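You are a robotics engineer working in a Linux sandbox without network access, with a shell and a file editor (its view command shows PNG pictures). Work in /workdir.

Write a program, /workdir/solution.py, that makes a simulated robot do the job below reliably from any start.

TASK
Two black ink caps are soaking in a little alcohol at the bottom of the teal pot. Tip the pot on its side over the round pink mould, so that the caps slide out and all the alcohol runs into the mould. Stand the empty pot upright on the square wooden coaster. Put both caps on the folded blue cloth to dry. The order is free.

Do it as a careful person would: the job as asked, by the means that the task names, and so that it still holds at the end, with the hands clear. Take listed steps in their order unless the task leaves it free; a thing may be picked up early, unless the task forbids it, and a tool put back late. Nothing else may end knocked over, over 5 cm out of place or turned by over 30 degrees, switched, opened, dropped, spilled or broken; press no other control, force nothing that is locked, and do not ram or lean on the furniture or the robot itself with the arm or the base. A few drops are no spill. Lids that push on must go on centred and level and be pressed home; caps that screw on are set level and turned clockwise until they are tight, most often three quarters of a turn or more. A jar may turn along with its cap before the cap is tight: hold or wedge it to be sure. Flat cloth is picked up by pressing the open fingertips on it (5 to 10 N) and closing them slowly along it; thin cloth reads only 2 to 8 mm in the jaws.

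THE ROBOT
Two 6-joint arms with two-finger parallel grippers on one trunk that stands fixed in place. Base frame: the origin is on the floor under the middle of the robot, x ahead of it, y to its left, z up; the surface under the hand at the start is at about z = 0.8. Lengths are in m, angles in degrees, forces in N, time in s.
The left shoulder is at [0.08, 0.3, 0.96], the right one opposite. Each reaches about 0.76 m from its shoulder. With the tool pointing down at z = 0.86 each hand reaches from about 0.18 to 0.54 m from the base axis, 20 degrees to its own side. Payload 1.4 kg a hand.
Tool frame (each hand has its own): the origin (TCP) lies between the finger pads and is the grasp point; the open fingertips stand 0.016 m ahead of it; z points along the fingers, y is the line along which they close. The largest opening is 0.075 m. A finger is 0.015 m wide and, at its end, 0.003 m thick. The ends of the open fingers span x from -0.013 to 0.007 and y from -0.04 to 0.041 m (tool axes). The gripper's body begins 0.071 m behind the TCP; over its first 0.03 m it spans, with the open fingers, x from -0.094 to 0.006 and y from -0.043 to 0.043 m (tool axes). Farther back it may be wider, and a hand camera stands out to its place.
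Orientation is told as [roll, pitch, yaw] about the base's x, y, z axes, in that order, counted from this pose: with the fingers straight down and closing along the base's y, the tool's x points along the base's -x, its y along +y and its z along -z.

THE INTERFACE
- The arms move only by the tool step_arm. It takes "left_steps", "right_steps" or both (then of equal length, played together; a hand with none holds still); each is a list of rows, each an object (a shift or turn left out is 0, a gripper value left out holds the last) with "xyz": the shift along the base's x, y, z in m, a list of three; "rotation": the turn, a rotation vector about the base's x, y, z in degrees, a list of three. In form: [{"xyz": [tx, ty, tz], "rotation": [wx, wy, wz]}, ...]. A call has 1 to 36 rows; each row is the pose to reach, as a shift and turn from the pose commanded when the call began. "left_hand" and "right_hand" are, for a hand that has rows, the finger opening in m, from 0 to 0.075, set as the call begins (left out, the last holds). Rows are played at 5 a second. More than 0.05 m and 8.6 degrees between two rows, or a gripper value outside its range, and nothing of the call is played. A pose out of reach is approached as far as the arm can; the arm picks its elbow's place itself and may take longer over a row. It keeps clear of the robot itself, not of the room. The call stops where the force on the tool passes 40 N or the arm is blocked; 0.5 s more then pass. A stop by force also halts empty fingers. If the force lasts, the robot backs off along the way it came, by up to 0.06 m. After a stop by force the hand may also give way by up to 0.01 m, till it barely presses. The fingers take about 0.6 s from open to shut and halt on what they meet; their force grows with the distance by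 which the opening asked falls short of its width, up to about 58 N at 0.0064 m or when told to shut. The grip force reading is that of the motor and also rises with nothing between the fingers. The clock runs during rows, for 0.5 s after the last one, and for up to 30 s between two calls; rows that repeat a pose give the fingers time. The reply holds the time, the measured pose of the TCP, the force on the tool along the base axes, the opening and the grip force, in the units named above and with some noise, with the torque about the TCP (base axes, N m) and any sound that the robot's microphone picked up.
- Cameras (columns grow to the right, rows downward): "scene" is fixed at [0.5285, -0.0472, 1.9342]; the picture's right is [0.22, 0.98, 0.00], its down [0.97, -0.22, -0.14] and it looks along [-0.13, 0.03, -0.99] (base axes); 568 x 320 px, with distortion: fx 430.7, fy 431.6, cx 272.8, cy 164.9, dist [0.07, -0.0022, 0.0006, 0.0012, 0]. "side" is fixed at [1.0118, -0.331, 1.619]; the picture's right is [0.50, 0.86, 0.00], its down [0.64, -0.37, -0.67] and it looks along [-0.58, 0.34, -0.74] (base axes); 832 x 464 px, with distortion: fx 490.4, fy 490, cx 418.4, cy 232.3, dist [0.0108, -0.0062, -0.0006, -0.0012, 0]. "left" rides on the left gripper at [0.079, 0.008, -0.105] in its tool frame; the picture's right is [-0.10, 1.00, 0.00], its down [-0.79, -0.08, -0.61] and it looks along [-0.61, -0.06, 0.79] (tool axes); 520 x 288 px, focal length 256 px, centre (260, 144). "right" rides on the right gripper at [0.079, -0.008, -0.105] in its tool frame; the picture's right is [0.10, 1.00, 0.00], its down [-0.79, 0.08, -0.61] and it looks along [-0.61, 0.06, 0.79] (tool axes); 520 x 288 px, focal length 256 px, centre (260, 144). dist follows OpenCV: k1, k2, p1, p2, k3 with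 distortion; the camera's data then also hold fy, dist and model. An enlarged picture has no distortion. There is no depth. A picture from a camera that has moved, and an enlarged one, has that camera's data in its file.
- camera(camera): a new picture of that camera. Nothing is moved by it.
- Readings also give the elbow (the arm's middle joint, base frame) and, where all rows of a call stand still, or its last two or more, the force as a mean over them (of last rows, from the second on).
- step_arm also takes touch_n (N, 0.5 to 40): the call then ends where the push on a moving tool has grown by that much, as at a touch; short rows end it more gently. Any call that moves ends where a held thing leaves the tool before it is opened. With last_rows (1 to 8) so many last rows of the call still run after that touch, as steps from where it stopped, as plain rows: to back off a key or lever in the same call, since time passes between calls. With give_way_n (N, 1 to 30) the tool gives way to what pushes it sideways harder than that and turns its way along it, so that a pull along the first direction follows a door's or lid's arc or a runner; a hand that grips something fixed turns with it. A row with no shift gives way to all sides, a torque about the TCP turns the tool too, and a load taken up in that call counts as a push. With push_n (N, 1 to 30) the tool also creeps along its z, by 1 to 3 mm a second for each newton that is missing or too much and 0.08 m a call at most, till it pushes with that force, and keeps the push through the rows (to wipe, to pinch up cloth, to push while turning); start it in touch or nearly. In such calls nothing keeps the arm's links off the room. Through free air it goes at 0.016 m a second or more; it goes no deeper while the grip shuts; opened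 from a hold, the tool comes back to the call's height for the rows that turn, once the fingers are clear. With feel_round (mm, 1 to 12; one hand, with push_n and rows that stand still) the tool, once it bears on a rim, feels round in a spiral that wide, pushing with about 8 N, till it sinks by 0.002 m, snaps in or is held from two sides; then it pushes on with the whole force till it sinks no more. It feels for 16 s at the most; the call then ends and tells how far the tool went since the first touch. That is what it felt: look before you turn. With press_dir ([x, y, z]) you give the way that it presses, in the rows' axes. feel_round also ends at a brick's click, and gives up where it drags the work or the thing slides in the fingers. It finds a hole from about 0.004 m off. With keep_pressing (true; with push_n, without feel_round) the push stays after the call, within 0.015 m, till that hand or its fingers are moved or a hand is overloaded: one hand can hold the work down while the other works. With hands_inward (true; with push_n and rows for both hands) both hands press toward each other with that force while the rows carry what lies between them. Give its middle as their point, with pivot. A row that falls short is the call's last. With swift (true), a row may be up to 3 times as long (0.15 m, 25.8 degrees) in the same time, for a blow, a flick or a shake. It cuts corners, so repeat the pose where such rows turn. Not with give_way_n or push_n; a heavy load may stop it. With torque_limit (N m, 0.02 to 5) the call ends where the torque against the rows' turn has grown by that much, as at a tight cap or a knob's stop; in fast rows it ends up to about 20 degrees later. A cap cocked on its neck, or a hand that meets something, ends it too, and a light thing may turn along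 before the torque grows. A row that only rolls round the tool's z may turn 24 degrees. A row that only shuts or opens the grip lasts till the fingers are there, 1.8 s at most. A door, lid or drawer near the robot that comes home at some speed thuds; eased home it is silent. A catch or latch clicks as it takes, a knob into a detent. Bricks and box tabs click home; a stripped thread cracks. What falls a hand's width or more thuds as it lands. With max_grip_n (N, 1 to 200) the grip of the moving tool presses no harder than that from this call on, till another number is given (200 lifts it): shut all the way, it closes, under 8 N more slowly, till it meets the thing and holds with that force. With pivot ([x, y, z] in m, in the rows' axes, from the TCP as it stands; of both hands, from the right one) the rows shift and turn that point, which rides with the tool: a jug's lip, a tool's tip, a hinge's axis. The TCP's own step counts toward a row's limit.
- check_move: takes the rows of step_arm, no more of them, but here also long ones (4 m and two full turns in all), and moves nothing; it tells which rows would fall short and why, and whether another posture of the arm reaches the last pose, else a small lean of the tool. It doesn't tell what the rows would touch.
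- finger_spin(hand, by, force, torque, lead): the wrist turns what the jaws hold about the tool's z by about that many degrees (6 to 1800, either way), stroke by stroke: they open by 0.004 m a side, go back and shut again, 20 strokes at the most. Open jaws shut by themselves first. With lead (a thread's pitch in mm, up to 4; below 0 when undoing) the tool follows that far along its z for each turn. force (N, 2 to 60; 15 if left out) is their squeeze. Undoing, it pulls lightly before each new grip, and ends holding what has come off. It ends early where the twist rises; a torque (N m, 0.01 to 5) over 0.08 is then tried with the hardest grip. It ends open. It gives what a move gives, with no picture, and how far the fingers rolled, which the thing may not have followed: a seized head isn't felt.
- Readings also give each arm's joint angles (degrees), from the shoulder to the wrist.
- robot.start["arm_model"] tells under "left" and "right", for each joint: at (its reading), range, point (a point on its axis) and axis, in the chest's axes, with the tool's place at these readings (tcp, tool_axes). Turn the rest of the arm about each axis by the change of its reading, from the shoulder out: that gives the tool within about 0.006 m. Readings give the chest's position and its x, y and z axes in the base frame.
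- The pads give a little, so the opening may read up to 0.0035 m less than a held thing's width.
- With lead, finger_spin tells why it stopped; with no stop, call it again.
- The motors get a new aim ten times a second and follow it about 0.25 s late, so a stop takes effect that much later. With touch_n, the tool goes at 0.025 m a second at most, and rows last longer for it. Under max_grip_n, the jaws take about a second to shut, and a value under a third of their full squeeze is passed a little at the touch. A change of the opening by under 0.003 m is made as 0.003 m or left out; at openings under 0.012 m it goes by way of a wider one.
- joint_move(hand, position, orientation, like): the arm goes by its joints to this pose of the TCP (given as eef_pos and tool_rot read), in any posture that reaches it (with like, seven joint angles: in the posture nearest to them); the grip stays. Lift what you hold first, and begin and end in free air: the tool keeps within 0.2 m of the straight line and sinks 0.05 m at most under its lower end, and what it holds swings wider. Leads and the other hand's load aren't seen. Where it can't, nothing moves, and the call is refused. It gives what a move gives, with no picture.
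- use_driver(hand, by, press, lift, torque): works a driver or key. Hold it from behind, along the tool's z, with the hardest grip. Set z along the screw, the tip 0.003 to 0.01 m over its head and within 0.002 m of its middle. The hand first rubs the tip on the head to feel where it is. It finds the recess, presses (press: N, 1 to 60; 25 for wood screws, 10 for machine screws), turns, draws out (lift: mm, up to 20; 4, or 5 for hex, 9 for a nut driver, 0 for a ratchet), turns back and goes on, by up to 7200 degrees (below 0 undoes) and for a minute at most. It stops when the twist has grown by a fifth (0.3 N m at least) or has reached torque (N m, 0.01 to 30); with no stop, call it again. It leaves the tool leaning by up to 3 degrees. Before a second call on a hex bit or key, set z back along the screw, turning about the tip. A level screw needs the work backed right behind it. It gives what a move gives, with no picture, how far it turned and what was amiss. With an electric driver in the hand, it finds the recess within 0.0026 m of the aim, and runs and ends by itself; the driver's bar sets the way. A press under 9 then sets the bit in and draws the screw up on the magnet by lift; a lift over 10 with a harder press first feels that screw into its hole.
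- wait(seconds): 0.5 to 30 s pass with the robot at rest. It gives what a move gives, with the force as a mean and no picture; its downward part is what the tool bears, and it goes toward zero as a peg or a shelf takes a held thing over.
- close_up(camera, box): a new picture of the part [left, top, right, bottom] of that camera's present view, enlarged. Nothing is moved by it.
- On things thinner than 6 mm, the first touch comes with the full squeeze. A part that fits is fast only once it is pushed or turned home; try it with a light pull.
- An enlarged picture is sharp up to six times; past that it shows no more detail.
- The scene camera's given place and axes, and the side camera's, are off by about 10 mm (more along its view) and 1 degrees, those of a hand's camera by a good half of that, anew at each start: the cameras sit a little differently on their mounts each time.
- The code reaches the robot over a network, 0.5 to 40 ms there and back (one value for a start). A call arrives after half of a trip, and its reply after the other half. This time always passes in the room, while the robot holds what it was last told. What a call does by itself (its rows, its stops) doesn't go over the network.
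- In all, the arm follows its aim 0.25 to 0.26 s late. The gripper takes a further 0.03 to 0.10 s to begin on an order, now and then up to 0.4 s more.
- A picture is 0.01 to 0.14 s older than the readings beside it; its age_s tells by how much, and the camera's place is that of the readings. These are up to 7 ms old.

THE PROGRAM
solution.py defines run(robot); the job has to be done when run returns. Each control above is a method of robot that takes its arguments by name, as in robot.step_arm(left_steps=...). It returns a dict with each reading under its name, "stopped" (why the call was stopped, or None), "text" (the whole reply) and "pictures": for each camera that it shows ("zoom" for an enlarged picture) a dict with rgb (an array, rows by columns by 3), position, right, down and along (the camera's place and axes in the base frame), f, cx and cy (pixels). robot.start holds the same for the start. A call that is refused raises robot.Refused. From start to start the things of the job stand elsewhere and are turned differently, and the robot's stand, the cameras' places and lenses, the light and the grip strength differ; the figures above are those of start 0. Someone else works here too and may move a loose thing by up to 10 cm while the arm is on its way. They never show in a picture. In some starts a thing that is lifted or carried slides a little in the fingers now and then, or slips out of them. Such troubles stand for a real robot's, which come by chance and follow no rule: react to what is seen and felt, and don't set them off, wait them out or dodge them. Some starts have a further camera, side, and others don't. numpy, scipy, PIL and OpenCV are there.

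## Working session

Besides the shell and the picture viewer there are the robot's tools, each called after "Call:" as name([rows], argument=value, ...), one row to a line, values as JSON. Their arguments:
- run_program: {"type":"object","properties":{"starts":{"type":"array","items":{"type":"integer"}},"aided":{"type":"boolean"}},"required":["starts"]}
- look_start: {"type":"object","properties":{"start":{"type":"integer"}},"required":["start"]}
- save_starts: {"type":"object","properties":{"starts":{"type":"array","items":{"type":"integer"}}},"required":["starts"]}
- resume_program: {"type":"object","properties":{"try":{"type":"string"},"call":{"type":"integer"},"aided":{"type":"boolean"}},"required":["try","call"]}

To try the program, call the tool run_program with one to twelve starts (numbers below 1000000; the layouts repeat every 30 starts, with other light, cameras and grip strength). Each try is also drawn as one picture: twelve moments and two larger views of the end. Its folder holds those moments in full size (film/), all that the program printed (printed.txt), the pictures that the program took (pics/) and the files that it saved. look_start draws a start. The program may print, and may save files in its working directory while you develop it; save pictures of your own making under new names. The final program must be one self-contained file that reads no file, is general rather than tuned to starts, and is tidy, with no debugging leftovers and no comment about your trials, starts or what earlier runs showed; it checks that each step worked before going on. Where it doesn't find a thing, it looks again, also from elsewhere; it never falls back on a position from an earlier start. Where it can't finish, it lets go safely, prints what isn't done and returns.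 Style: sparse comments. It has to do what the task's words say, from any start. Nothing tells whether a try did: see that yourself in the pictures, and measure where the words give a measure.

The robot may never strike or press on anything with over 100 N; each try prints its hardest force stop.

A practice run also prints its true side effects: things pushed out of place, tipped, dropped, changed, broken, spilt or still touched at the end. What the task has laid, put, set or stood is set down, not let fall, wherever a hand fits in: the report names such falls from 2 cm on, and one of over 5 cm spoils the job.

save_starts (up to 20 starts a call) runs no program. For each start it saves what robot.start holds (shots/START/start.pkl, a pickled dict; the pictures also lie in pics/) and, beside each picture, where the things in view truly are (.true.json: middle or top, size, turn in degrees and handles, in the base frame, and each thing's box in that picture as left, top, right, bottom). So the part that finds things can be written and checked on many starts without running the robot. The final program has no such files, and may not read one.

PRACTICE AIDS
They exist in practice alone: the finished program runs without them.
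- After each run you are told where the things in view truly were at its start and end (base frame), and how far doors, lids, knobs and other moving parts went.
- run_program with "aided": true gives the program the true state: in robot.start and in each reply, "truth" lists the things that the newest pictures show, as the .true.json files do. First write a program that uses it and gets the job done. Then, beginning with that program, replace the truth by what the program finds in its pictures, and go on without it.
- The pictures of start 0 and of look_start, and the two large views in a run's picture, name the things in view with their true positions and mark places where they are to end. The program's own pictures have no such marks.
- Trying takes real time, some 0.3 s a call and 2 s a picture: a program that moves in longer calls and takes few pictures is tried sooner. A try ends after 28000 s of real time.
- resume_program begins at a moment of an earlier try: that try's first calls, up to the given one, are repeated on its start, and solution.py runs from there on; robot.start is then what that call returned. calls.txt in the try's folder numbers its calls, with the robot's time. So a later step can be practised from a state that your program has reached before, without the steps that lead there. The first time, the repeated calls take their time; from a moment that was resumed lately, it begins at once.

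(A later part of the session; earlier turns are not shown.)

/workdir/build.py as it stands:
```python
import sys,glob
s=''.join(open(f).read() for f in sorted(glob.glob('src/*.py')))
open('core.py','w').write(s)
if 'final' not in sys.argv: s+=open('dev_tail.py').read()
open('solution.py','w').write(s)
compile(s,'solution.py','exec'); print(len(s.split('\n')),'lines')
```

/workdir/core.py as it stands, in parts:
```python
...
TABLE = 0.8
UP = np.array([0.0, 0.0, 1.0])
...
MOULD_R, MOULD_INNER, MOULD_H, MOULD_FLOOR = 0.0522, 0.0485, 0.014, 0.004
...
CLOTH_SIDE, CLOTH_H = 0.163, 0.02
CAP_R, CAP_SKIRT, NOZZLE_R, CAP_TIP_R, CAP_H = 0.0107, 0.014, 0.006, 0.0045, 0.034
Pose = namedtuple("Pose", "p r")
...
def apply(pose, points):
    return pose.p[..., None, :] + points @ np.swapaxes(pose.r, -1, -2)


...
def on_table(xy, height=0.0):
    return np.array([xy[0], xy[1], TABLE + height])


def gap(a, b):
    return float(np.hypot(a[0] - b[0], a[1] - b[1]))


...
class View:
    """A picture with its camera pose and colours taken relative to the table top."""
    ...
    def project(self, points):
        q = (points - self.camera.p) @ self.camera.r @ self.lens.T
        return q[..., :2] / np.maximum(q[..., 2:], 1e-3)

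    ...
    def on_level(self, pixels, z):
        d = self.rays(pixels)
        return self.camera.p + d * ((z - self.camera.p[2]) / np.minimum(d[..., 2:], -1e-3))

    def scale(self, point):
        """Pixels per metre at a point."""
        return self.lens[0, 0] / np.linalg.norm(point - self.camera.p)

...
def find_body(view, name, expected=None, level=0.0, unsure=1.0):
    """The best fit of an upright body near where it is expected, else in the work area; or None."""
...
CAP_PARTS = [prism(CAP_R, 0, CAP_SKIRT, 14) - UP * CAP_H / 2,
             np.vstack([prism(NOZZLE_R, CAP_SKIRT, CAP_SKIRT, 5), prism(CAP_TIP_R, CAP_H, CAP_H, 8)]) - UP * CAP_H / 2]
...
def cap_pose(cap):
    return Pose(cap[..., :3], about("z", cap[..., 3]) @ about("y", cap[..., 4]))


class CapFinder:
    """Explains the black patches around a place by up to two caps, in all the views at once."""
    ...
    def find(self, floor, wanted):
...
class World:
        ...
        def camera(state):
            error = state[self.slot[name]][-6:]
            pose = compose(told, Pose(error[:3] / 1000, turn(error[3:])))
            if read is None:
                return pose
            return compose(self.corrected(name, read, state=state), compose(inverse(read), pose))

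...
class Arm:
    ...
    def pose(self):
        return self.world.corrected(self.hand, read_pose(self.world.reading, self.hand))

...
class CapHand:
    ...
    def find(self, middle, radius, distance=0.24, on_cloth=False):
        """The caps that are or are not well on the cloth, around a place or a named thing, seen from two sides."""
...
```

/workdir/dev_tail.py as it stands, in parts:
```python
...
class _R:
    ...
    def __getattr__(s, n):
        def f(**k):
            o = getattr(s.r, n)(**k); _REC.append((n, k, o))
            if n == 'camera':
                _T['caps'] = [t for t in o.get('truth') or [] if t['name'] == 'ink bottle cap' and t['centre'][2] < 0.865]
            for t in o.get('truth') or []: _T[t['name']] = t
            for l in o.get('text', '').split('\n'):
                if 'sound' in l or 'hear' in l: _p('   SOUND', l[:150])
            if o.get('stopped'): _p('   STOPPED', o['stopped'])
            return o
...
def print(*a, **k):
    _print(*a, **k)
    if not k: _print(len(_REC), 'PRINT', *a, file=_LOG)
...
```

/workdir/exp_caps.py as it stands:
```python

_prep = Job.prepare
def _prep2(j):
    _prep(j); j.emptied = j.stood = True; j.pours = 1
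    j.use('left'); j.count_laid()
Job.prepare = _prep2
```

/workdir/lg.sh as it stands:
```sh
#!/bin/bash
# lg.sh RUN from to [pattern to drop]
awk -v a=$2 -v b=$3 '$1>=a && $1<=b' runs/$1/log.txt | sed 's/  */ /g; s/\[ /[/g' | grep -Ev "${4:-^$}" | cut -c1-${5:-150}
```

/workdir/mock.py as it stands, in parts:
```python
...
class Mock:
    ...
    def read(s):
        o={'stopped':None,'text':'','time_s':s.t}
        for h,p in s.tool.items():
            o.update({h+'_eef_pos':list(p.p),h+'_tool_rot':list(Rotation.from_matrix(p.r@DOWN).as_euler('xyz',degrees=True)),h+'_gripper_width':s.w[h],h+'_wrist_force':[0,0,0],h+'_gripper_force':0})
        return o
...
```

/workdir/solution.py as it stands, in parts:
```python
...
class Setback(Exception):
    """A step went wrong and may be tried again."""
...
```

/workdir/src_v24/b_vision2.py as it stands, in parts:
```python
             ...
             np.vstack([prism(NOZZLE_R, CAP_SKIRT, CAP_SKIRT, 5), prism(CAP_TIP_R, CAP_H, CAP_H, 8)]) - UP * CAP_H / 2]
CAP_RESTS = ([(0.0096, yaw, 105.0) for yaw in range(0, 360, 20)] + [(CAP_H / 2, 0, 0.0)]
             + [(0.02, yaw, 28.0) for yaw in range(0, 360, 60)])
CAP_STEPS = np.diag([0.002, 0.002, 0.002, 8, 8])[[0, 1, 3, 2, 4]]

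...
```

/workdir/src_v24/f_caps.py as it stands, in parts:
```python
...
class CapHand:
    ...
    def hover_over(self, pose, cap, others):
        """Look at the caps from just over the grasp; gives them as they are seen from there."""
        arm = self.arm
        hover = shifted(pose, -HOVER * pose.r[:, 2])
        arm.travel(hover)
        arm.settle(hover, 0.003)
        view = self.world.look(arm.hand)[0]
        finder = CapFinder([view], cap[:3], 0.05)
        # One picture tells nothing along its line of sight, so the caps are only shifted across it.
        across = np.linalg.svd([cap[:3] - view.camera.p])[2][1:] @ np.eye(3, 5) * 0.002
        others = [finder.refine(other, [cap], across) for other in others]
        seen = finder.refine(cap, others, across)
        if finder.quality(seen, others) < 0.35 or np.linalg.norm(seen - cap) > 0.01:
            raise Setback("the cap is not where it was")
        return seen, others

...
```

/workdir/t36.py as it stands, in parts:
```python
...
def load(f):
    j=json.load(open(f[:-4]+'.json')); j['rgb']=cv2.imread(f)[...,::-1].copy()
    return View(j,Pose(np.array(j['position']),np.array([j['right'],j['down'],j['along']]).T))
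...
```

View /workdir/pics/c.png

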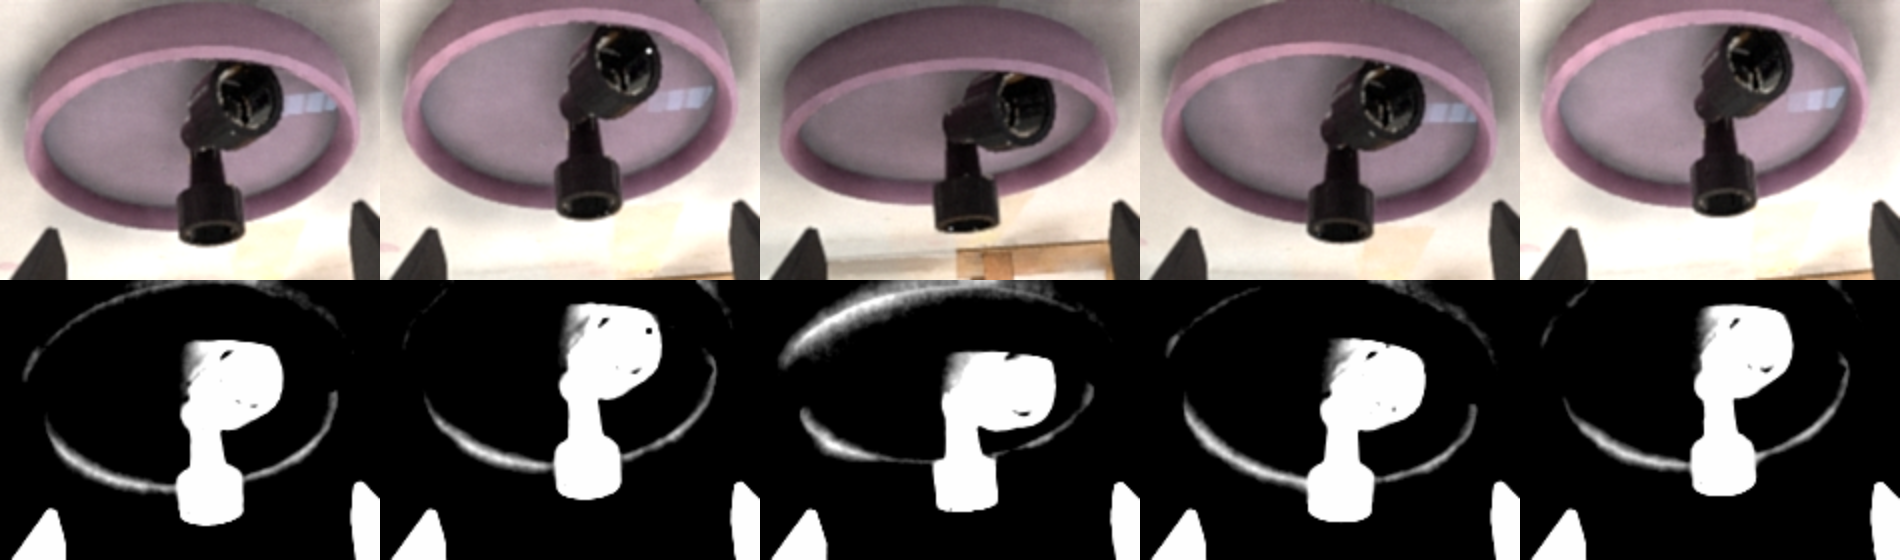

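```bash
cd /workdir && grep -l CapFinder t*.py; ls runs/*/rec.pkl | wc -l; du -sh runs; nproc; for f in $(grep -l CapFinder t*.py | tail -2); do echo "--- $f"; cat $f; done
```

```text
t15.py
63
7.7G	runs
2
--- t15.py
from replay import *
from mont import mont
import time
D=pickle.load(open('capviews.pkl','rb')); ims=[]; Q=[]; t0=time.time()
def show(v,p,caps,S=130):
    c0=v.project(p); k=S/0.11/v.scale(p); M=np.array([[k,0,S/2-k*c0[0]],[0,k,S/2-k*c0[1]]])
    im=(255*(cv2.warpAffine(v.rgb,M,(S,S))/255)**0.7).astype(np.uint8)
    for c in caps:
        for part in CAP_PARTS: cv2.polylines(im,[cv2.convexHull((v.project(apply(cap_pose(c),part))@M[:,:2].T+M[:,2]).round().astype(np.int32))],True,(255,255,0))
    return im
for (d,i,v,caps,L),(d2,i2,v2,caps2,L2) in zip(D,D[1:]):
    for n in L:
        cs=[c for c in caps2 if gap(c['centre'],L[n][0])<0.08]
        if d==d2 and i2==i+2 and cs and min(v.camera.p[2],v2.camera.p[2])>0.99 and all(gap(u.project(on_table(L[n][0])),(260,75))<60 for u in(v,v2)):
            z=0.004 if n=='mould' else 0.02; p=on_table(L[n][0],z)
            F=CapFinder([v,v2],p,MOULD_R if n=='mould' else 0.1); C=F.find(lambda s:z,lambda s:np.ones(len(s),bool))
            bad=len(C)!=len(cs); out=[]
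            for j,c in enumerate(C):
                t=min(cs,key=lambda t:gap(t['centre'],c-np.r_[L[n][1],0,0,0])); e=(c[:3]-t['centre']-np.r_[L[n][1]*(n=='mould'),0])*1000
                q=F.quality(c,C[:j]+C[j+1:]); Q.append([n=='mould',q,np.linalg.norm(e),abs(abs(c[4])-t['tilt'])]); out.append((round(float(q),2),e.round().tolist(),abs(c[4]),t['tilt']))
                bad|=q<0.55 or (n=='mould' and (np.linalg.norm(e)>3.5 or Q[-1][3]>15))
            if bad: print(d,i,n,len(cs),out); ims+=[show(v,p+UP*0.008,C),show(v2,p+UP*0.008,C)]
Q=np.array(Q); np.set_printoptions(precision=2)
for m in(1,0): print(m,(Q[:,0]==m).sum(),np.percentile(Q[Q[:,0]==m,1:],[0,50,100],axis=0).T.tolist().__repr__()[:0],np.percentile(Q[Q[:,0]==m,1:],[0,50,100],axis=0).T.ravel())
print(time.time()-t0)
if ims: mont(ims[:36],min(12,len(ims)))
```

```bash
cd /workdir && cat src/c_world.py
```

```text
# ---------------------------------------------------------------- estimation

ARM_SPREAD = [1.0, 0.6, 0.6, 1.8, 1.8, 3.0, 4, 4, 4, 0.6, 0.6, 0.6]
FIXED_SPREAD = [11, 11, 16, 1.2, 1.2, 1.2]
UNKNOWN = 300.0
SURPRISE = 22
# Outline blur in pixels, error of the middle in mm, error of the tilt in degrees.
SIGHT_ERRORS = {"mould": (0.35, 0.5, 0.5), "pot": (0.6, 0.8, 1.5), "coaster": (0.6, 1.0, 1.5), "cloth": (4, 6, 8)}


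def read_pose(reading, hand):
    r = Rotation.from_euler("xyz", reading[hand + "_tool_rot"], degrees=True).as_matrix()
    return Pose(np.array(reading[hand + "_eef_pos"], float), r @ DOWN)


class World:
    """Kalman estimate, in mm and degrees, of joint offsets, camera mounts and the things' places."""

    def __init__(self, robot):
        self.robot, self.reading = robot, robot.start
        self.fixed = [name for name in ("scene", "side") if name in robot.start["pictures"]]
        spreads = {**{hand: ARM_SPREAD for hand in SIDES}, **{name: FIXED_SPREAD for name in self.fixed},
                   **{name: [UNKNOWN] * 2 for name in BODIES}}
        ends = np.cumsum([len(s) for s in spreads.values()])
        self.slot = {name: np.arange(end - len(s), end) for (name, s), end in zip(spreads.items(), ends)}
        self.state = np.zeros(ends[-1])
        self.cov = np.diag(np.square(np.concatenate(list(spreads.values()))))
        self.known, self.lifted = set(), set()
        self.noted = {name: {} for name in BODIES}
        self.axes, self.brightest, self.at_rest = {}, {}, True

    def call(self, control, **arguments):
        reply = getattr(self.robot, control)(**arguments)
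        self.at_rest = control == "wait" or (self.at_rest and control == "camera")
        self.reading = {**self.reading, **reply}
        return reply

    def place(self, name):
        return self.state[self.slot[name]] / 1000

    def put(self, name, xy):
        self.state[self.slot[name]] = 1000 * np.asarray(xy)[:2]
        self.cov[self.slot[name], self.slot[name]] += 15 ** 2
        self.noted[name] = {}

    def level(self, name):
        on_coaster = {"pot", "coaster"} <= self.known and gap(self.place(name), self.place("coaster")) < 0.05
        return COASTER_H if name == "pot" and on_coaster else 0.0

    def inset(self, name, points):
        """How far points lie inside a thing's outline, seen from above."""
        offset = points[..., :2] - self.place(name)
        reach = abs(offset @ self.axes[name]).max(-1) if name in SQUARE else np.linalg.norm(offset, axis=-1)
        return BODIES[name].radius - reach

    def floor(self, points):
        """Height over the table at which a cap comes to rest."""
        tops = {"mould": MOULD_FLOOR, "cloth": CLOTH_H, "coaster": COASTER_H}
        return np.max([top * (self.inset(name, points) > 0) for name, top in tops.items()], 0)

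    def ground(self, points, caps_in_mould=False):
        """Height over the table of what stands under the points."""
        height = np.zeros(points.shape[:-1])
        for name in self.known - self.lifted:
            top = MOULD_FLOOR + CAP_H if name == "mould" and caps_in_mould else BODIES[name].height + self.level(name)
            height = np.maximum(height, top * np.clip(2 + self.inset(name, points) / 0.01, 0, 1))
        return height

    def headroom(self, pose, points, caps_in_mould=False):
        points = apply(pose, points)
        return (points[..., 2] - TABLE - self.ground(points, caps_in_mould)).min(-1)

    def venture(self, pose, points):
        """From 0 to 1, how low the points hang over the far part of the table, where other things stand."""
        points = apply(pose, points)
        beyond = (points[..., 0] - np.median([self.place(name)[0] for name in BODIES]) - 0.07) / 0.03
        return (beyond.clip(0, 1) * ((TABLE + 0.1 - points[..., 2]) / 0.04).clip(0, 1)).max(-1)

    def corrected(self, hand, pose, sign=1, state=None):
        """A read pose turned into the true one, or back with sign -1."""
        offsets = (self.state if state is None else state)[self.slot[hand]][:6]
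        joints = joints_for(pose, SIDES[hand])
        change = compose(forward(joints + sign * offsets, SIDES[hand]), inverse(forward(joints, SIDES[hand])))
        return compose(change, pose)

    def shoot(self, name):
        """A new picture, and its camera's pose as a function of the state."""
        if name in SIDES and not self.at_rest:
            self.call("wait", seconds=0.5)
        picture = self.call("camera", camera=name)["pictures"][name]
        told = Pose(np.array(picture["position"], float),
                    np.array([picture[axis] for axis in ("right", "down", "along")], float).T)
        read = read_pose(self.reading, name) if name in SIDES else None

        def camera(state):
            error = state[self.slot[name]][-6:]
            pose = compose(told, Pose(error[:3] / 1000, turn(error[3:])))
            if read is None:
                return pose
            return compose(self.corrected(name, read, state=state), compose(inverse(read), pose))

        view = View(picture, camera(self.state))
        if read is not None and self.reading[name + "_gripper_width"] > OPEN - 0.002:
            brightest = self.brightest[name] = np.maximum(self.brightest.get(name, 0), view.rgb.max(-1))
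            hand = (brightest < 0.55 * np.percentile(brightest, 60)).astype(np.uint8)
            view.black[cv2.dilate(hand, np.ones((5, 5))) > 0] = 0
        return view, camera

    def _innovation(self, residual, noise):
        value = residual(self.state)
        jacobian = np.stack([(residual(self.state + 0.01 * e) - value) * 100 for e in np.eye(len(self.state))], 1)
        return value, jacobian, noise

    def _surprise(self, value, jacobian, noise):
        return value @ np.linalg.solve(jacobian @ self.cov @ jacobian.T + noise, value)

    def _absorb(self, value, jacobian, noise):
        gain = np.linalg.solve(jacobian @ self.cov @ jacobian.T + noise, jacobian @ self.cov).T
        keep = np.eye(len(self.state)) - gain @ jacobian
        self.state = self.state - gain @ value
        self.cov = keep @ self.cov @ keep.T + gain @ noise @ gain.T

    def _sighting(self, name, fit, view, camera, fixed):
        body = BODIES[name]
        relative = compose(inverse(view.camera), fit.pose)
        sight = middle_of(name, fit.pose) - view.camera.p
        height = TABLE + self.level(name) + body.height / 2
        blur, shift, tilt = SIGHT_ERRORS[name]
        if fixed:
            blur, shift, tilt = 2 * blur, shift + 2, tilt + 4
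        depth = 1000 * sight * (0.003 + blur / (body.radius * view.scale(fit.pose.p)))
        noise = np.linalg.inv(fit.information + 1e-4 * np.eye(6))[:5, :5]
        noise += np.diag(np.square([shift + 2 * np.linalg.norm(sight)] * 3 + [tilt] * 2))
        noise[:3, :3] += np.outer(depth, depth)

        def residual(state):
            pose = compose(camera(state), relative)
            offset = 1000 * middle_of(name, pose) - [*state[self.slot[name]], 1000 * height]
            return np.r_[offset, np.degrees(np.cross(UP, pose.r[:, 2]))[:2]]

        return residual, noise

    def _learn(self, name, fit, sighting, moved):
        """Take in a sighting; one that fits only elsewhere on the table means that the thing was moved."""
        innovation, before = self._innovation(*sighting), self.cov.copy()
        moved = moved or name not in self.known or self._surprise(*innovation) > SURPRISE
        if moved:
            self.cov[self.slot[name], self.slot[name]] += UNKNOWN ** 2
            if fit.cover < 0.5 or self._surprise(*innovation) > SURPRISE:
                self.cov = before
                return False
            self.noted[name] = {}
        self._absorb(*innovation)
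        self.known.add(name)
        self.axes[name] = fit.pose.r[:2, :2]
        return True

    def look(self, camera_name, names=BODIES):
        """Take a picture and learn from it; gives the view and the fits of the things seen."""
        view, camera = self.shoot(camera_name)
        slot, fixed = self.slot[camera_name], camera_name in self.fixed
        if not fixed:
            self.cov[slot[:6], slot[:6]] += 0.04 ** 2
        unsure = 1.0 if fixed else min(1.0, np.sqrt(self.cov[slot, slot][-6:].sum()) / 8)
        fits = {name: find_body(view, name, self.place(name) if name in self.known else None, self.level(name), unsure)
                for name in names if name not in self.lifted}
        sightings = {name: self._sighting(name, fit, view, camera, fixed) for name, fit in fits.items() if fit}
        seen = {}
        for name in sorted(sightings, key=lambda n: self._surprise(*self._innovation(*sightings[n]))):
            fit = fits[name]
            pixel, earlier = view.project(middle_of(name, fit.pose)), self.noted[name].get(camera_name)
            still = earlier is not None and gap(pixel, earlier) < 0.01 * view.scale(fit.pose.p)
            if still or self._learn(name, fit, sightings[name], moved=earlier is not None):
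                seen[name] = fit
                if fixed:
                    self.noted[name].setdefault(camera_name, pixel)
        view.camera = camera(self.state)
        return view, seen

    def sight_fingertips(self, hand):
        """Tie a hand's camera to its open fingertips."""
        view, camera = self.shoot(hand)
        read, pixels = read_pose(self.reading, hand), find_fingertips(self.brightest[hand])
        if pixels is None:
            return

        def residual(state):
            view.camera = camera(state)
            return (view.project(apply(self.corrected(hand, read, state=state), FINGERTIPS)) - pixels).ravel()

        innovation = self._innovation(residual, np.eye(4) + 1.5 * np.tile(np.eye(2), (2, 2)))
        if self._surprise(*innovation) < SURPRISE:
            self._absorb(*innovation)
```

```bash
cd /workdir && cat > t41.py <<'EOF'
import glob,pickle,sys,numpy as np,core,cv2
from core import *
np.set_printoptions(precision=0,suppress=True,linewidth=200)
OLD=[r for r in core.CAP_RESTS if r[2]!=180]; NEW=OLD+[(CAP_H/2,0,180.0)]
n=0; same=0; ims=[]
def show(v,p,caps,S=130):
    c0=v.project(p); k=S/0.11/v.scale(p); M=np.array([[k,0,S/2-k*c0[0]],[0,k,S/2-k*c0[1]]])
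    im=(255*(cv2.warpAffine(v.rgb,M,(S,S))/255)**0.6).astype(np.uint8)
    for c in caps:
        for part in CAP_PARTS: cv2.polylines(im,[cv2.convexHull((v.project(apply(cap_pose(c),part))@M[:,:2].T+M[:,2]).round().astype(np.int32))],True,(255,255,0))
    return im
for f in sorted(glob.glob('runs/*/rec.pkl'))[int(sys.argv[1])::2]:
    start,rec=pickle.load(open(f,'rb'))
    cams=[(i,o) for i,(nm,k,o) in enumerate(rec) if nm=='camera' and k['camera']=='left' and '_cam' in o]
    for (i,a),(j,b) in zip(cams,cams[1:]):
        if j-i>4 or i<60: continue
        vs=[View(o['pictures']['left'],Pose(*o['_cam'])) for o in (a,b)]
        if min(v.camera.p[2] for v in vs)<0.99: continue
        ts=[v.on_level(np.array([260.,75]),TABLE+0.01) for v in vs]
        if gap(*ts)>0.04: continue
        for name,z,rad in (('mould',MOULD_FLOOR,MOULD_R),('cloth',CLOTH_H,CLOTH_SIDE/2)):
            fit=find_body(vs[1],name,ts[1][:2],0.0,0.2)
            if not fit or gap(fit.pose.p,ts[1])>0.04: continue
            p=on_table(fit.pose.p,z); F=CapFinder(vs,p,rad); R=[]
            for L in (OLD,NEW):
                core.CAP_RESTS=L; R.append(F.find(lambda s:z,lambda s:np.linalg.norm(s[:,:2]-p[:2],axis=1)<0.055))
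            n+=1
            ok=len(R[0])==len(R[1]) and all(min(np.linalg.norm(c[:3]-d[:3])+0.017*np.linalg.norm(cap_pose(c).r[:,2]-cap_pose(d).r[:,2]) for d in R[1])<0.005 for c in R[0])
            same+=ok
            if not ok:
                tr=[(t['tilt']) for t in b.get('truth') or [] if t['name']=='ink bottle cap' and gap(t['centre'],p)<0.07]
                print(f[5:-8],i,name,[[np.r_[c[:3]*1000,c[3:]].round().astype(int).tolist() for c in r] for r in R],tr,flush=True)
                ims.append(np.hstack([show(v,p+UP*0.008,r) for r in R for v in vs]))
print(n,same)
if ims: cv2.imwrite(f'pics/c{sys.argv[1]}.png',np.vstack(ims[:10])[...,::-1])
EOF
rm -f pics/c0.png pics/c1.png; (OMP_NUM_THREADS=1 timeout 560 python3 t41.py 0 > o0.txt 2>&1 & OMP_NUM_THREADS=1 timeout 560 python3 t41.py 1 > o1.txt 2>&1; wait); tail -15 o0.txt o1.txt | cut -c1-220
```

```text
tail: option used in invalid context -- 1
```

```bash
cd /workdir && for f in o0.txt o1.txt; do tail -n 15 $f | cut -c1-220; done
```

```text
134 134
011_start7 135 mould [[[483, 90, 814, 262, 105], [497, 91, 824, -18, 28]], [[483, 90, 814, 262, 105], [499, 89, 818, -22, 180]]] [147, 106]
107 106
```

```bash
cd /workdir && python3 - <<'EOF'
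p='src/b_vision2.py'
s=open(p).read()
old=s[s.index("CAP_RESTS = ("):s.index("CAP_STEPS")]
new='''# Height of the middle, yaw and tilt: lying, standing on either end, leaning on either end.
CAP_RESTS = ([(0.0096, yaw, 105.0) for yaw in range(0, 360, 20)] + [(CAP_H / 2, 0, tilt) for tilt in (0.0, 180.0)]
             + [(z, yaw, tilt) for z, tilt in ((0.02, 28.0), (0.017, 150.0)) for yaw in range(0, 360, 60)])
'''
open(p,'w').write(s.replace(old,new))
p='src/f_caps.py'
s=open(p).read()
old='''            raise Setback("the cap is not where it was")
'''
new='''            self.tried.append(pose)
            raise Setback("the cap is not as it seemed")
'''
assert old in s
open(p,'w').write(s.replace(old,new))
s=open('t41.py').read()
s=s.replace("OLD=[r for r in core.CAP_RESTS if r[2]!=180]; NEW=OLD+[(CAP_H/2,0,180.0)]","NEW=list(core.CAP_RESTS); OLD=[r for r in NEW if r[2]<140]")
open('t41.py','w').write(s)
EOF
python3 build.py; rm -f pics/c0.png pics/c1.png; (OMP_NUM_THREADS=1 timeout 560 python3 t41.py 0 > o0.txt 2>&1 & OMP_NUM_THREADS=1 timeout 560 python3 t41.py 1 > o1.txt 2>&1; wait); for f in o0.txt o1.txt; do tail -n 15 $f | cut -c1-220; done; cat exp_caps.py >> solution.py; sed -n 146,156p runs/054_start204/calls.txt
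```

```text
1559 lines
011_start6 140 mould [[[459, 35, 814, 122, 105], [464, 54, 816, 80, 133]], [[459, 35, 814, 120, 107], [464, 54, 821, 80, 140]]] [103, 137]
012_start12 195 mould [[[546, 69, 814, 104, 105]], [[540, 72, 821, 60, 150]]] [105]
012_start12 212 mould [[[538, 71, 814, 104, 105]], [[533, 75, 821, 74, 146]]] [105]
134 131
011_start11 132 mould [[[413, 106, 824, 288, 28]], [[419, 103, 824, 170, 28], [406, 116, 821, 26, 150]]] [105, 133]
011_start7 135 mould [[[483, 90, 814, 262, 105], [497, 91, 824, -18, 28]], [[484, 90, 813, 262, 105], [494, 89, 821, 192, 150]]] [147, 106]
107 105
146 206.2 s step_arm
147 208.2 s step_arm
148 212.9 s step_arm
149 213.9 s wait
150 213.9 s camera
151 218.4 s step_arm
152 223.6 s step_arm
153 224.6 s wait
154 224.6 s camera
155 229.7 s step_arm
156 230.8 s wait
```

```bash
cd /workdir && python3 - <<'EOF'
p='src/b_vision2.py'
s=open(p).read()
old=s[s.index("# Height of the middle, yaw"):s.index("CAP_STEPS")]
new='''# Height of the middle, yaw and tilt: lying, standing on either end, leaning.
CAP_RESTS = ([(0.0096, yaw, 105.0) for yaw in range(0, 360, 20)] + [(CAP_H / 2, 0, tilt) for tilt in (0.0, 180.0)]
             + [(0.02, yaw, 28.0) for yaw in range(0, 360, 60)])
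'''
open(p,'w').write(s.replace(old,new))
EOF
python3 build.py; cat exp_caps.py >> solution.py; python3 -m py_compile solution.py && echo ok
```

```text
1559 lines
ok
```

Call:
resume_program(try="054_start204", call=150, aided=true)

```text
start 204: the program ran to its end; ended at 553 s after 164 calls; force stops 0; side effects: none; picture: runs/055_start204/film.png
truly, at the start (base frame, m): tool pot middle [0.48, -0.1, 0.837], turned -90.0 degrees; coaster mould middle [0.481, 0.014, 0.807], turned 96.0 degrees; wooden coaster middle [0.409, -0.234, 0.806], turned 93.0 degrees; ink bottle cap middle [0.48, -0.113, 0.821], turned -90.0 degrees; folded cleaning cloth middle [0.435, 0.227, 0.81], turned 125.0 degrees; ink bottle cap middle [0.48, -0.087, 0.821], turned -90.0 degrees; mixing cup middle [0.615, 0.32, 0.833], turned -94.0 degrees; ink bottle cap middle [0.615, -0.396, 0.873], turned -86.0 degrees; white ink bottle middle [0.615, -0.396, 0.843], turned -86.0 degrees; mixing cup middle [0.625, 0.405, 0.833], turned -108.0 degrees; ink bottle cap middle [0.611, -0.451, 0.873], turned -71.0 degrees; teal ink bottle middle [0.611, -0.451, 0.843], turned -71.0 degrees; ink bottle cap middle [0.611, -0.508, 0.873], turned -70.0 degrees; blue ink bottle middle [0.611, -0.508, 0.843], turned -70.0 degrees; red ink bottle middle [0.697, -0.423, 0.843], turned -89.0 degrees; ink bottle cap middle [0.613, -0.569, 0.873], turned -89.0 degrees
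truly, at the end (base frame, m): tool pot middle [0.411, -0.234, 0.849], turned -66.0 degrees; coaster mould middle [0.481, 0.014, 0.807], turned 96.0 degrees; wooden coaster middle [0.409, -0.234, 0.806], turned 93.0 degrees; ink bottle cap middle [0.436, 0.195, 0.829], turned 103.0 degrees; folded cleaning cloth middle [0.435, 0.227, 0.81], turned 125.0 degrees; ink bottle cap middle [0.433, 0.251, 0.837], turned -48.0 degrees; ink bottle cap middle [0.611, -0.451, 0.873], turned -71.0 degrees; mixing cup middle [0.625, 0.405, 0.833], turned -108.0 degrees; ink bottle cap middle [0.611, -0.508, 0.873], turned -70.0 degrees; ink bottle cap middle [0.615, -0.396, 0.873], turned -86.0 degrees; mixing cup middle [0.615, 0.32, 0.833], turned -94.0 degrees; teal ink bottle middle [0.611, -0.451, 0.843], turned -71.0 degrees; blue ink bottle middle [0.611, -0.508, 0.843], turned -70.0 degrees; sponge middle [0.62, 0.56, 0.816]; white ink bottle middle [0.615, -0.396, 0.843], turned -86.0 degrees; purple ink bottle middle [0.613, -0.569, 0.843], turned -89.0 degrees
truly, parts that move: drive socket turns from 0 (shut) to 360 (open) degrees: 0 at the start, 0 to 0 on the way, 0 at the end; turner switch turns from -12 (shut) to 12 (open) degrees: -12 at the start, -12 to -12 on the way, -12 at the end
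Setback: the cap is not as it seemed.
Done.
```

```bash
cd /workdir && ./lg.sh 055_start204 25 170 ' mv ' 230 | head -70
```

```text
27 look right coaster:0.64[3.5 7.6] mould:0.92[-0.4 9.7] pot:0.72[13.7 7.1]
31 look left mould:0.91[-1.8 14.5] coaster:0.72[3.6 11.1] pot:0.84[8.1 9.8]
34 look left mould:0.91[0.2 10.8]
37 look left mould:0.96[-0.4 11.3]
38 tips left [2. 0.2 0.1 2. -0.3 0.5 -4. 2.4 8.2 -0.3 0.1 0.1] [0.4 0.3 0.5 0.6 0.4 0.6 1.3 1.2 1.1 0.4 0.4 0.4]
42 look right cloth:0.55[-6.1 9.3] mould:0.91[-0. 10.9]
45 look right mould:0.94[1. 11.8]
48 look right mould:0.89[1.1 11.8]
49 tips right [1.7 -0.4 -0.3 -1.3 -2.1 4.6 -1.7 5. -6.5 -0.7 -0.5 -0.3] [0.3 0.3 0.5 0.5 0.4 0.5 1.4 1.2 1.2 0.3 0.4 0.4]
53 look left mould:0.91[0.2 12.6] cloth:0.39[-8. 13.]
56 look left cloth:0.41[-8.7 12.4]
56 caps cloth [] of [[0.458, 0.024, 0.813], [0.484, 0.018, 0.821]]
59 look left mould:0.83[-0.1 13. ]
62 look left mould:0.78[-0.1 13. ]
62 quality 0.89 [455, 38, 814, 334, 105] true 105 d [-2.8 13.8 0.6]
62 quality 0.74 [484, 32, 820, 40, 180] true 180 d [-0.3 13.8 -1. ]
62 caps mould ['[455, 38, 814, 334, 105] true 105 d [-2.8 13.8 0.6]', '[484, 32, 820, 40, 180] true 180 d [-0.3 13.8 -1. ]'] of [[0.458, 0.024, 0.813], [0.484, 0.018, 0.821]]
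62 == cap take 352.4
62 pick cost 8.9 room 3.6 open 0.034 [-38. 32. 105. 11. 16. -13.] zrow [-0.57, 0.1, -0.81]
62 pick cost 1.5 room 5.6 open 0.034 [-40. 53. 62. 63. 10. 102.] zrow [0.17, 0.0, -0.98]
65 look left mould:0.80[0.1 12.7]
65 quality 0.29 [483, 31, 820, 40, 180] true 180 d [-1.2 13.1 -0.7]
65 PRINT Setback: the cap is not as it seemed.
65 == recover
71 look left mould:0.74[-0. 12.8]
74 look left mould:0.76[0. 12.7]
74 quality 0.91 [456, 38, 813, 334, 105] true 105 d [-2.2 13.5 -0.4]
74 quality 0.69 [483, 33, 821, 22, 184] true 180 d [-1.2 14.5 0. ]
74 caps mould ['[456, 38, 813, 334, 105] true 105 d [-2.2 13.5 -0.4]', '[483, 33, 821, 22, 184] true 180 d [-1.2 14.5 0. ]'] of [[0.458, 0.024, 0.813], [0.484, 0.018, 0.821]]
74 == cap take 390.0
74 pick cost 10.3 room 3.4 open 0.034 [-38. 32. 105. 11. 16. -13.] zrow [-0.57, 0.1, -0.81]
74 pick cost 1.6 room 14.1 open 0.034 [-37. 38. 91. 22. 20. -31.] zrow [-0.57, 0.0, -0.82]
78 look left mould:0.52[-0.1 12.9]
78 quality 0.89 [483, 32, 821, 22, 184] true 180 d [-1.4 13.5 -0.4]
78 hover [483, 32, 821, 22, 184] true 180 d [-1.4 13.5 -0.4]
78 pick cost 1.6 room 13.1 open 0.034 [-37. 38. 91. 22. 20. -32.] zrow [-0.57, 0.0, -0.82]
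91 grip True 21.5 16.2
91 == cap lay 420.8
100 look left 
113 look left cloth:0.40[-9.1 14. ] mould:0.93[-0.1 13.1]
116 look left cloth:0.39[-9.3 13.6]
116 quality 0.82 [426, 265, 836, -2, 180] true 180 d [-7.3 13.6 -0.5]
116 caps cloth ['[426, 265, 836, -2, 180] true 180 d [-7.3 13.6 -0.5]'] of [[0.458, 0.024, 0.813], [0.433, 0.251, 0.837]]
119 look left mould:0.83[-0.1 13.2]
122 look left mould:0.86[-0.3 13.3]
122 quality 0.89 [456, 38, 814, 332, 105] true 105 d [-2.5 13.6 0.6]
122 caps mould ['[456, 38, 814, 332, 105] true 105 d [-2.5 13.6 0.6]'] of [[0.458, 0.024, 0.813], [0.433, 0.251, 0.837]]
122 == cap take 477.7
122 pick cost 7.9 room 3.7 open 0.034 [-36. 27. 118. -8. 9. -10.] zrow [-0.69, 0.0, -0.72]
126 look left coaster:0.37[5.1 9.5] mould:0.85[-0.4 13.7] pot:0.34[10.3 7.8]
126 quality 0.42 [456, 38, 814, 332, 105] true 105 d [-2.5 13.6 0.6]
126 hover [456, 38, 814, 332, 105] true 105 d [-2.5 13.6 0.6]
126 pick cost 7.1 room 4.1 open 0.034 [-36. 27. 118. -8. 9. -10.] zrow [-0.69, 0.0, -0.72]
137 grip True 21.5 7.9
137 == cap lay 504.3
146 look left 
159 look left cloth:0.43[-10. 14.8] mould:0.94[-0.4 13.8]
162 look left cloth:0.39[-10.1 14.5]
162 quality 0.83 [425, 265, 837, -4, 180] true 180 d [-8.1 14. 0. ]
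162 quality 0.95 [430, 209, 828, 4, 105] true 105 d [-6.1 14. -1.4]
162 caps cloth ['[425, 265, 837, -4, 180] true 180 d [-8.1 14. 0. ]', '[430, 209, 828, 4, 105] true 105 d [-6.1 14. -1.4]'] of [[0.436, 0.195, 0.829], [0.433, 0.251, 0.837]]
164 PRINT Done.
164 cpu 33.331159309
```

```bash
cd /workdir && python3 - <<'EOF'
import pickle,cv2,numpy as np
from core import *
start,rec=pickle.load(open('runs/055_start204/rec.pkl','rb'))
out=[]
for i,cap in ((64,[.483,.031,.820,40,180]),(125,[.456,.038,.814,332,105])):
    o=rec[i][2]; v=View(o['pictures']['left'],Pose(*o['_cam'])); cap=np.array(cap)
    c0=v.project(cap[:3]); k=4; S=360; M=np.array([[k,0,S/2-k*c0[0]],[0,k,S/2-k*c0[1]]])
    a=(255*(cv2.warpAffine(v.rgb,M,(S,S))/255)**0.55).astype(np.uint8)
    b=np.dstack([cv2.warpAffine(((v.black+1)*127).astype(np.uint8),M,(S,S))]*3).copy()
    for part in CAP_PARTS: cv2.polylines(b,[cv2.convexHull((v.project(apply(cap_pose(cap),part))@M[:,:2].T+M[:,2]).round().astype(np.int32))],True,(255,0,0))
    out+=[a,b]
cv2.imwrite('pics/c.png',np.hstack(out)[...,::-1])
EOF
grep -h -B1 " hover \|not where it was" runs/0[345]*/log.txt | grep quality | awk '{print $3}' | sort -n | tr '\n' ' '
```

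```text
0.42 0.65 0.67 0.71 0.71 0.76 0.77 0.79 0.79 0.81 0.81 0.82 0.82 0.82 0.82 0.82 0.82 0.83 0.83 0.84 0.85 0.85 0.87 0.87 0.88 0.89 0.89 0.89 0.9 0.9 0.91 0.91 0.92 
```

View /workdir/pics/c.png

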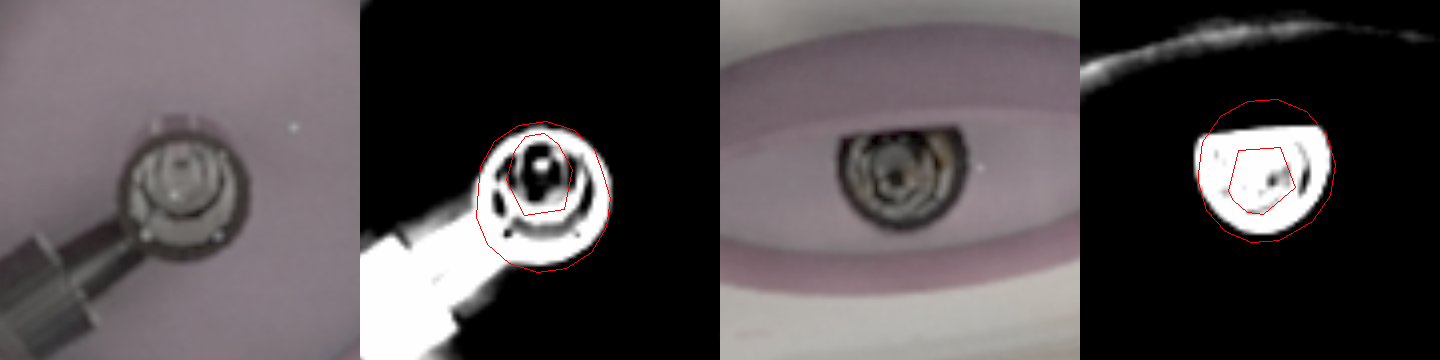

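```bash
cd /workdir && python3 build.py final && cp solution.py final_v25.py && rm -rf src_v25 && cp -r src src_v25 && python3 -m py_compile solution.py && diff final_v24.py final_v25.py; awk 'length>120' solution.py | wc -l; df -h /workdir | tail -1
```

```text
1481 lines
407c407,408
< CAP_RESTS = ([(0.0096, yaw, 105.0) for yaw in range(0, 360, 20)] + [(CAP_H / 2, 0, 0.0)]
---
> # Height of the middle, yaw and tilt: lying, standing on either end, leaning.
> CAP_RESTS = ([(0.0096, yaw, 105.0) for yaw in range(0, 360, 20)] + [(CAP_H / 2, 0, tilt) for tilt in (0.0, 180.0)]
1146c1147,1148
<             raise Setback("the cap is not where it was")
---
>             self.tried.append(pose)
>             raise Setback("the cap is not as it seemed")
0
/dev/vda        252G   11G   71G  13% /
```

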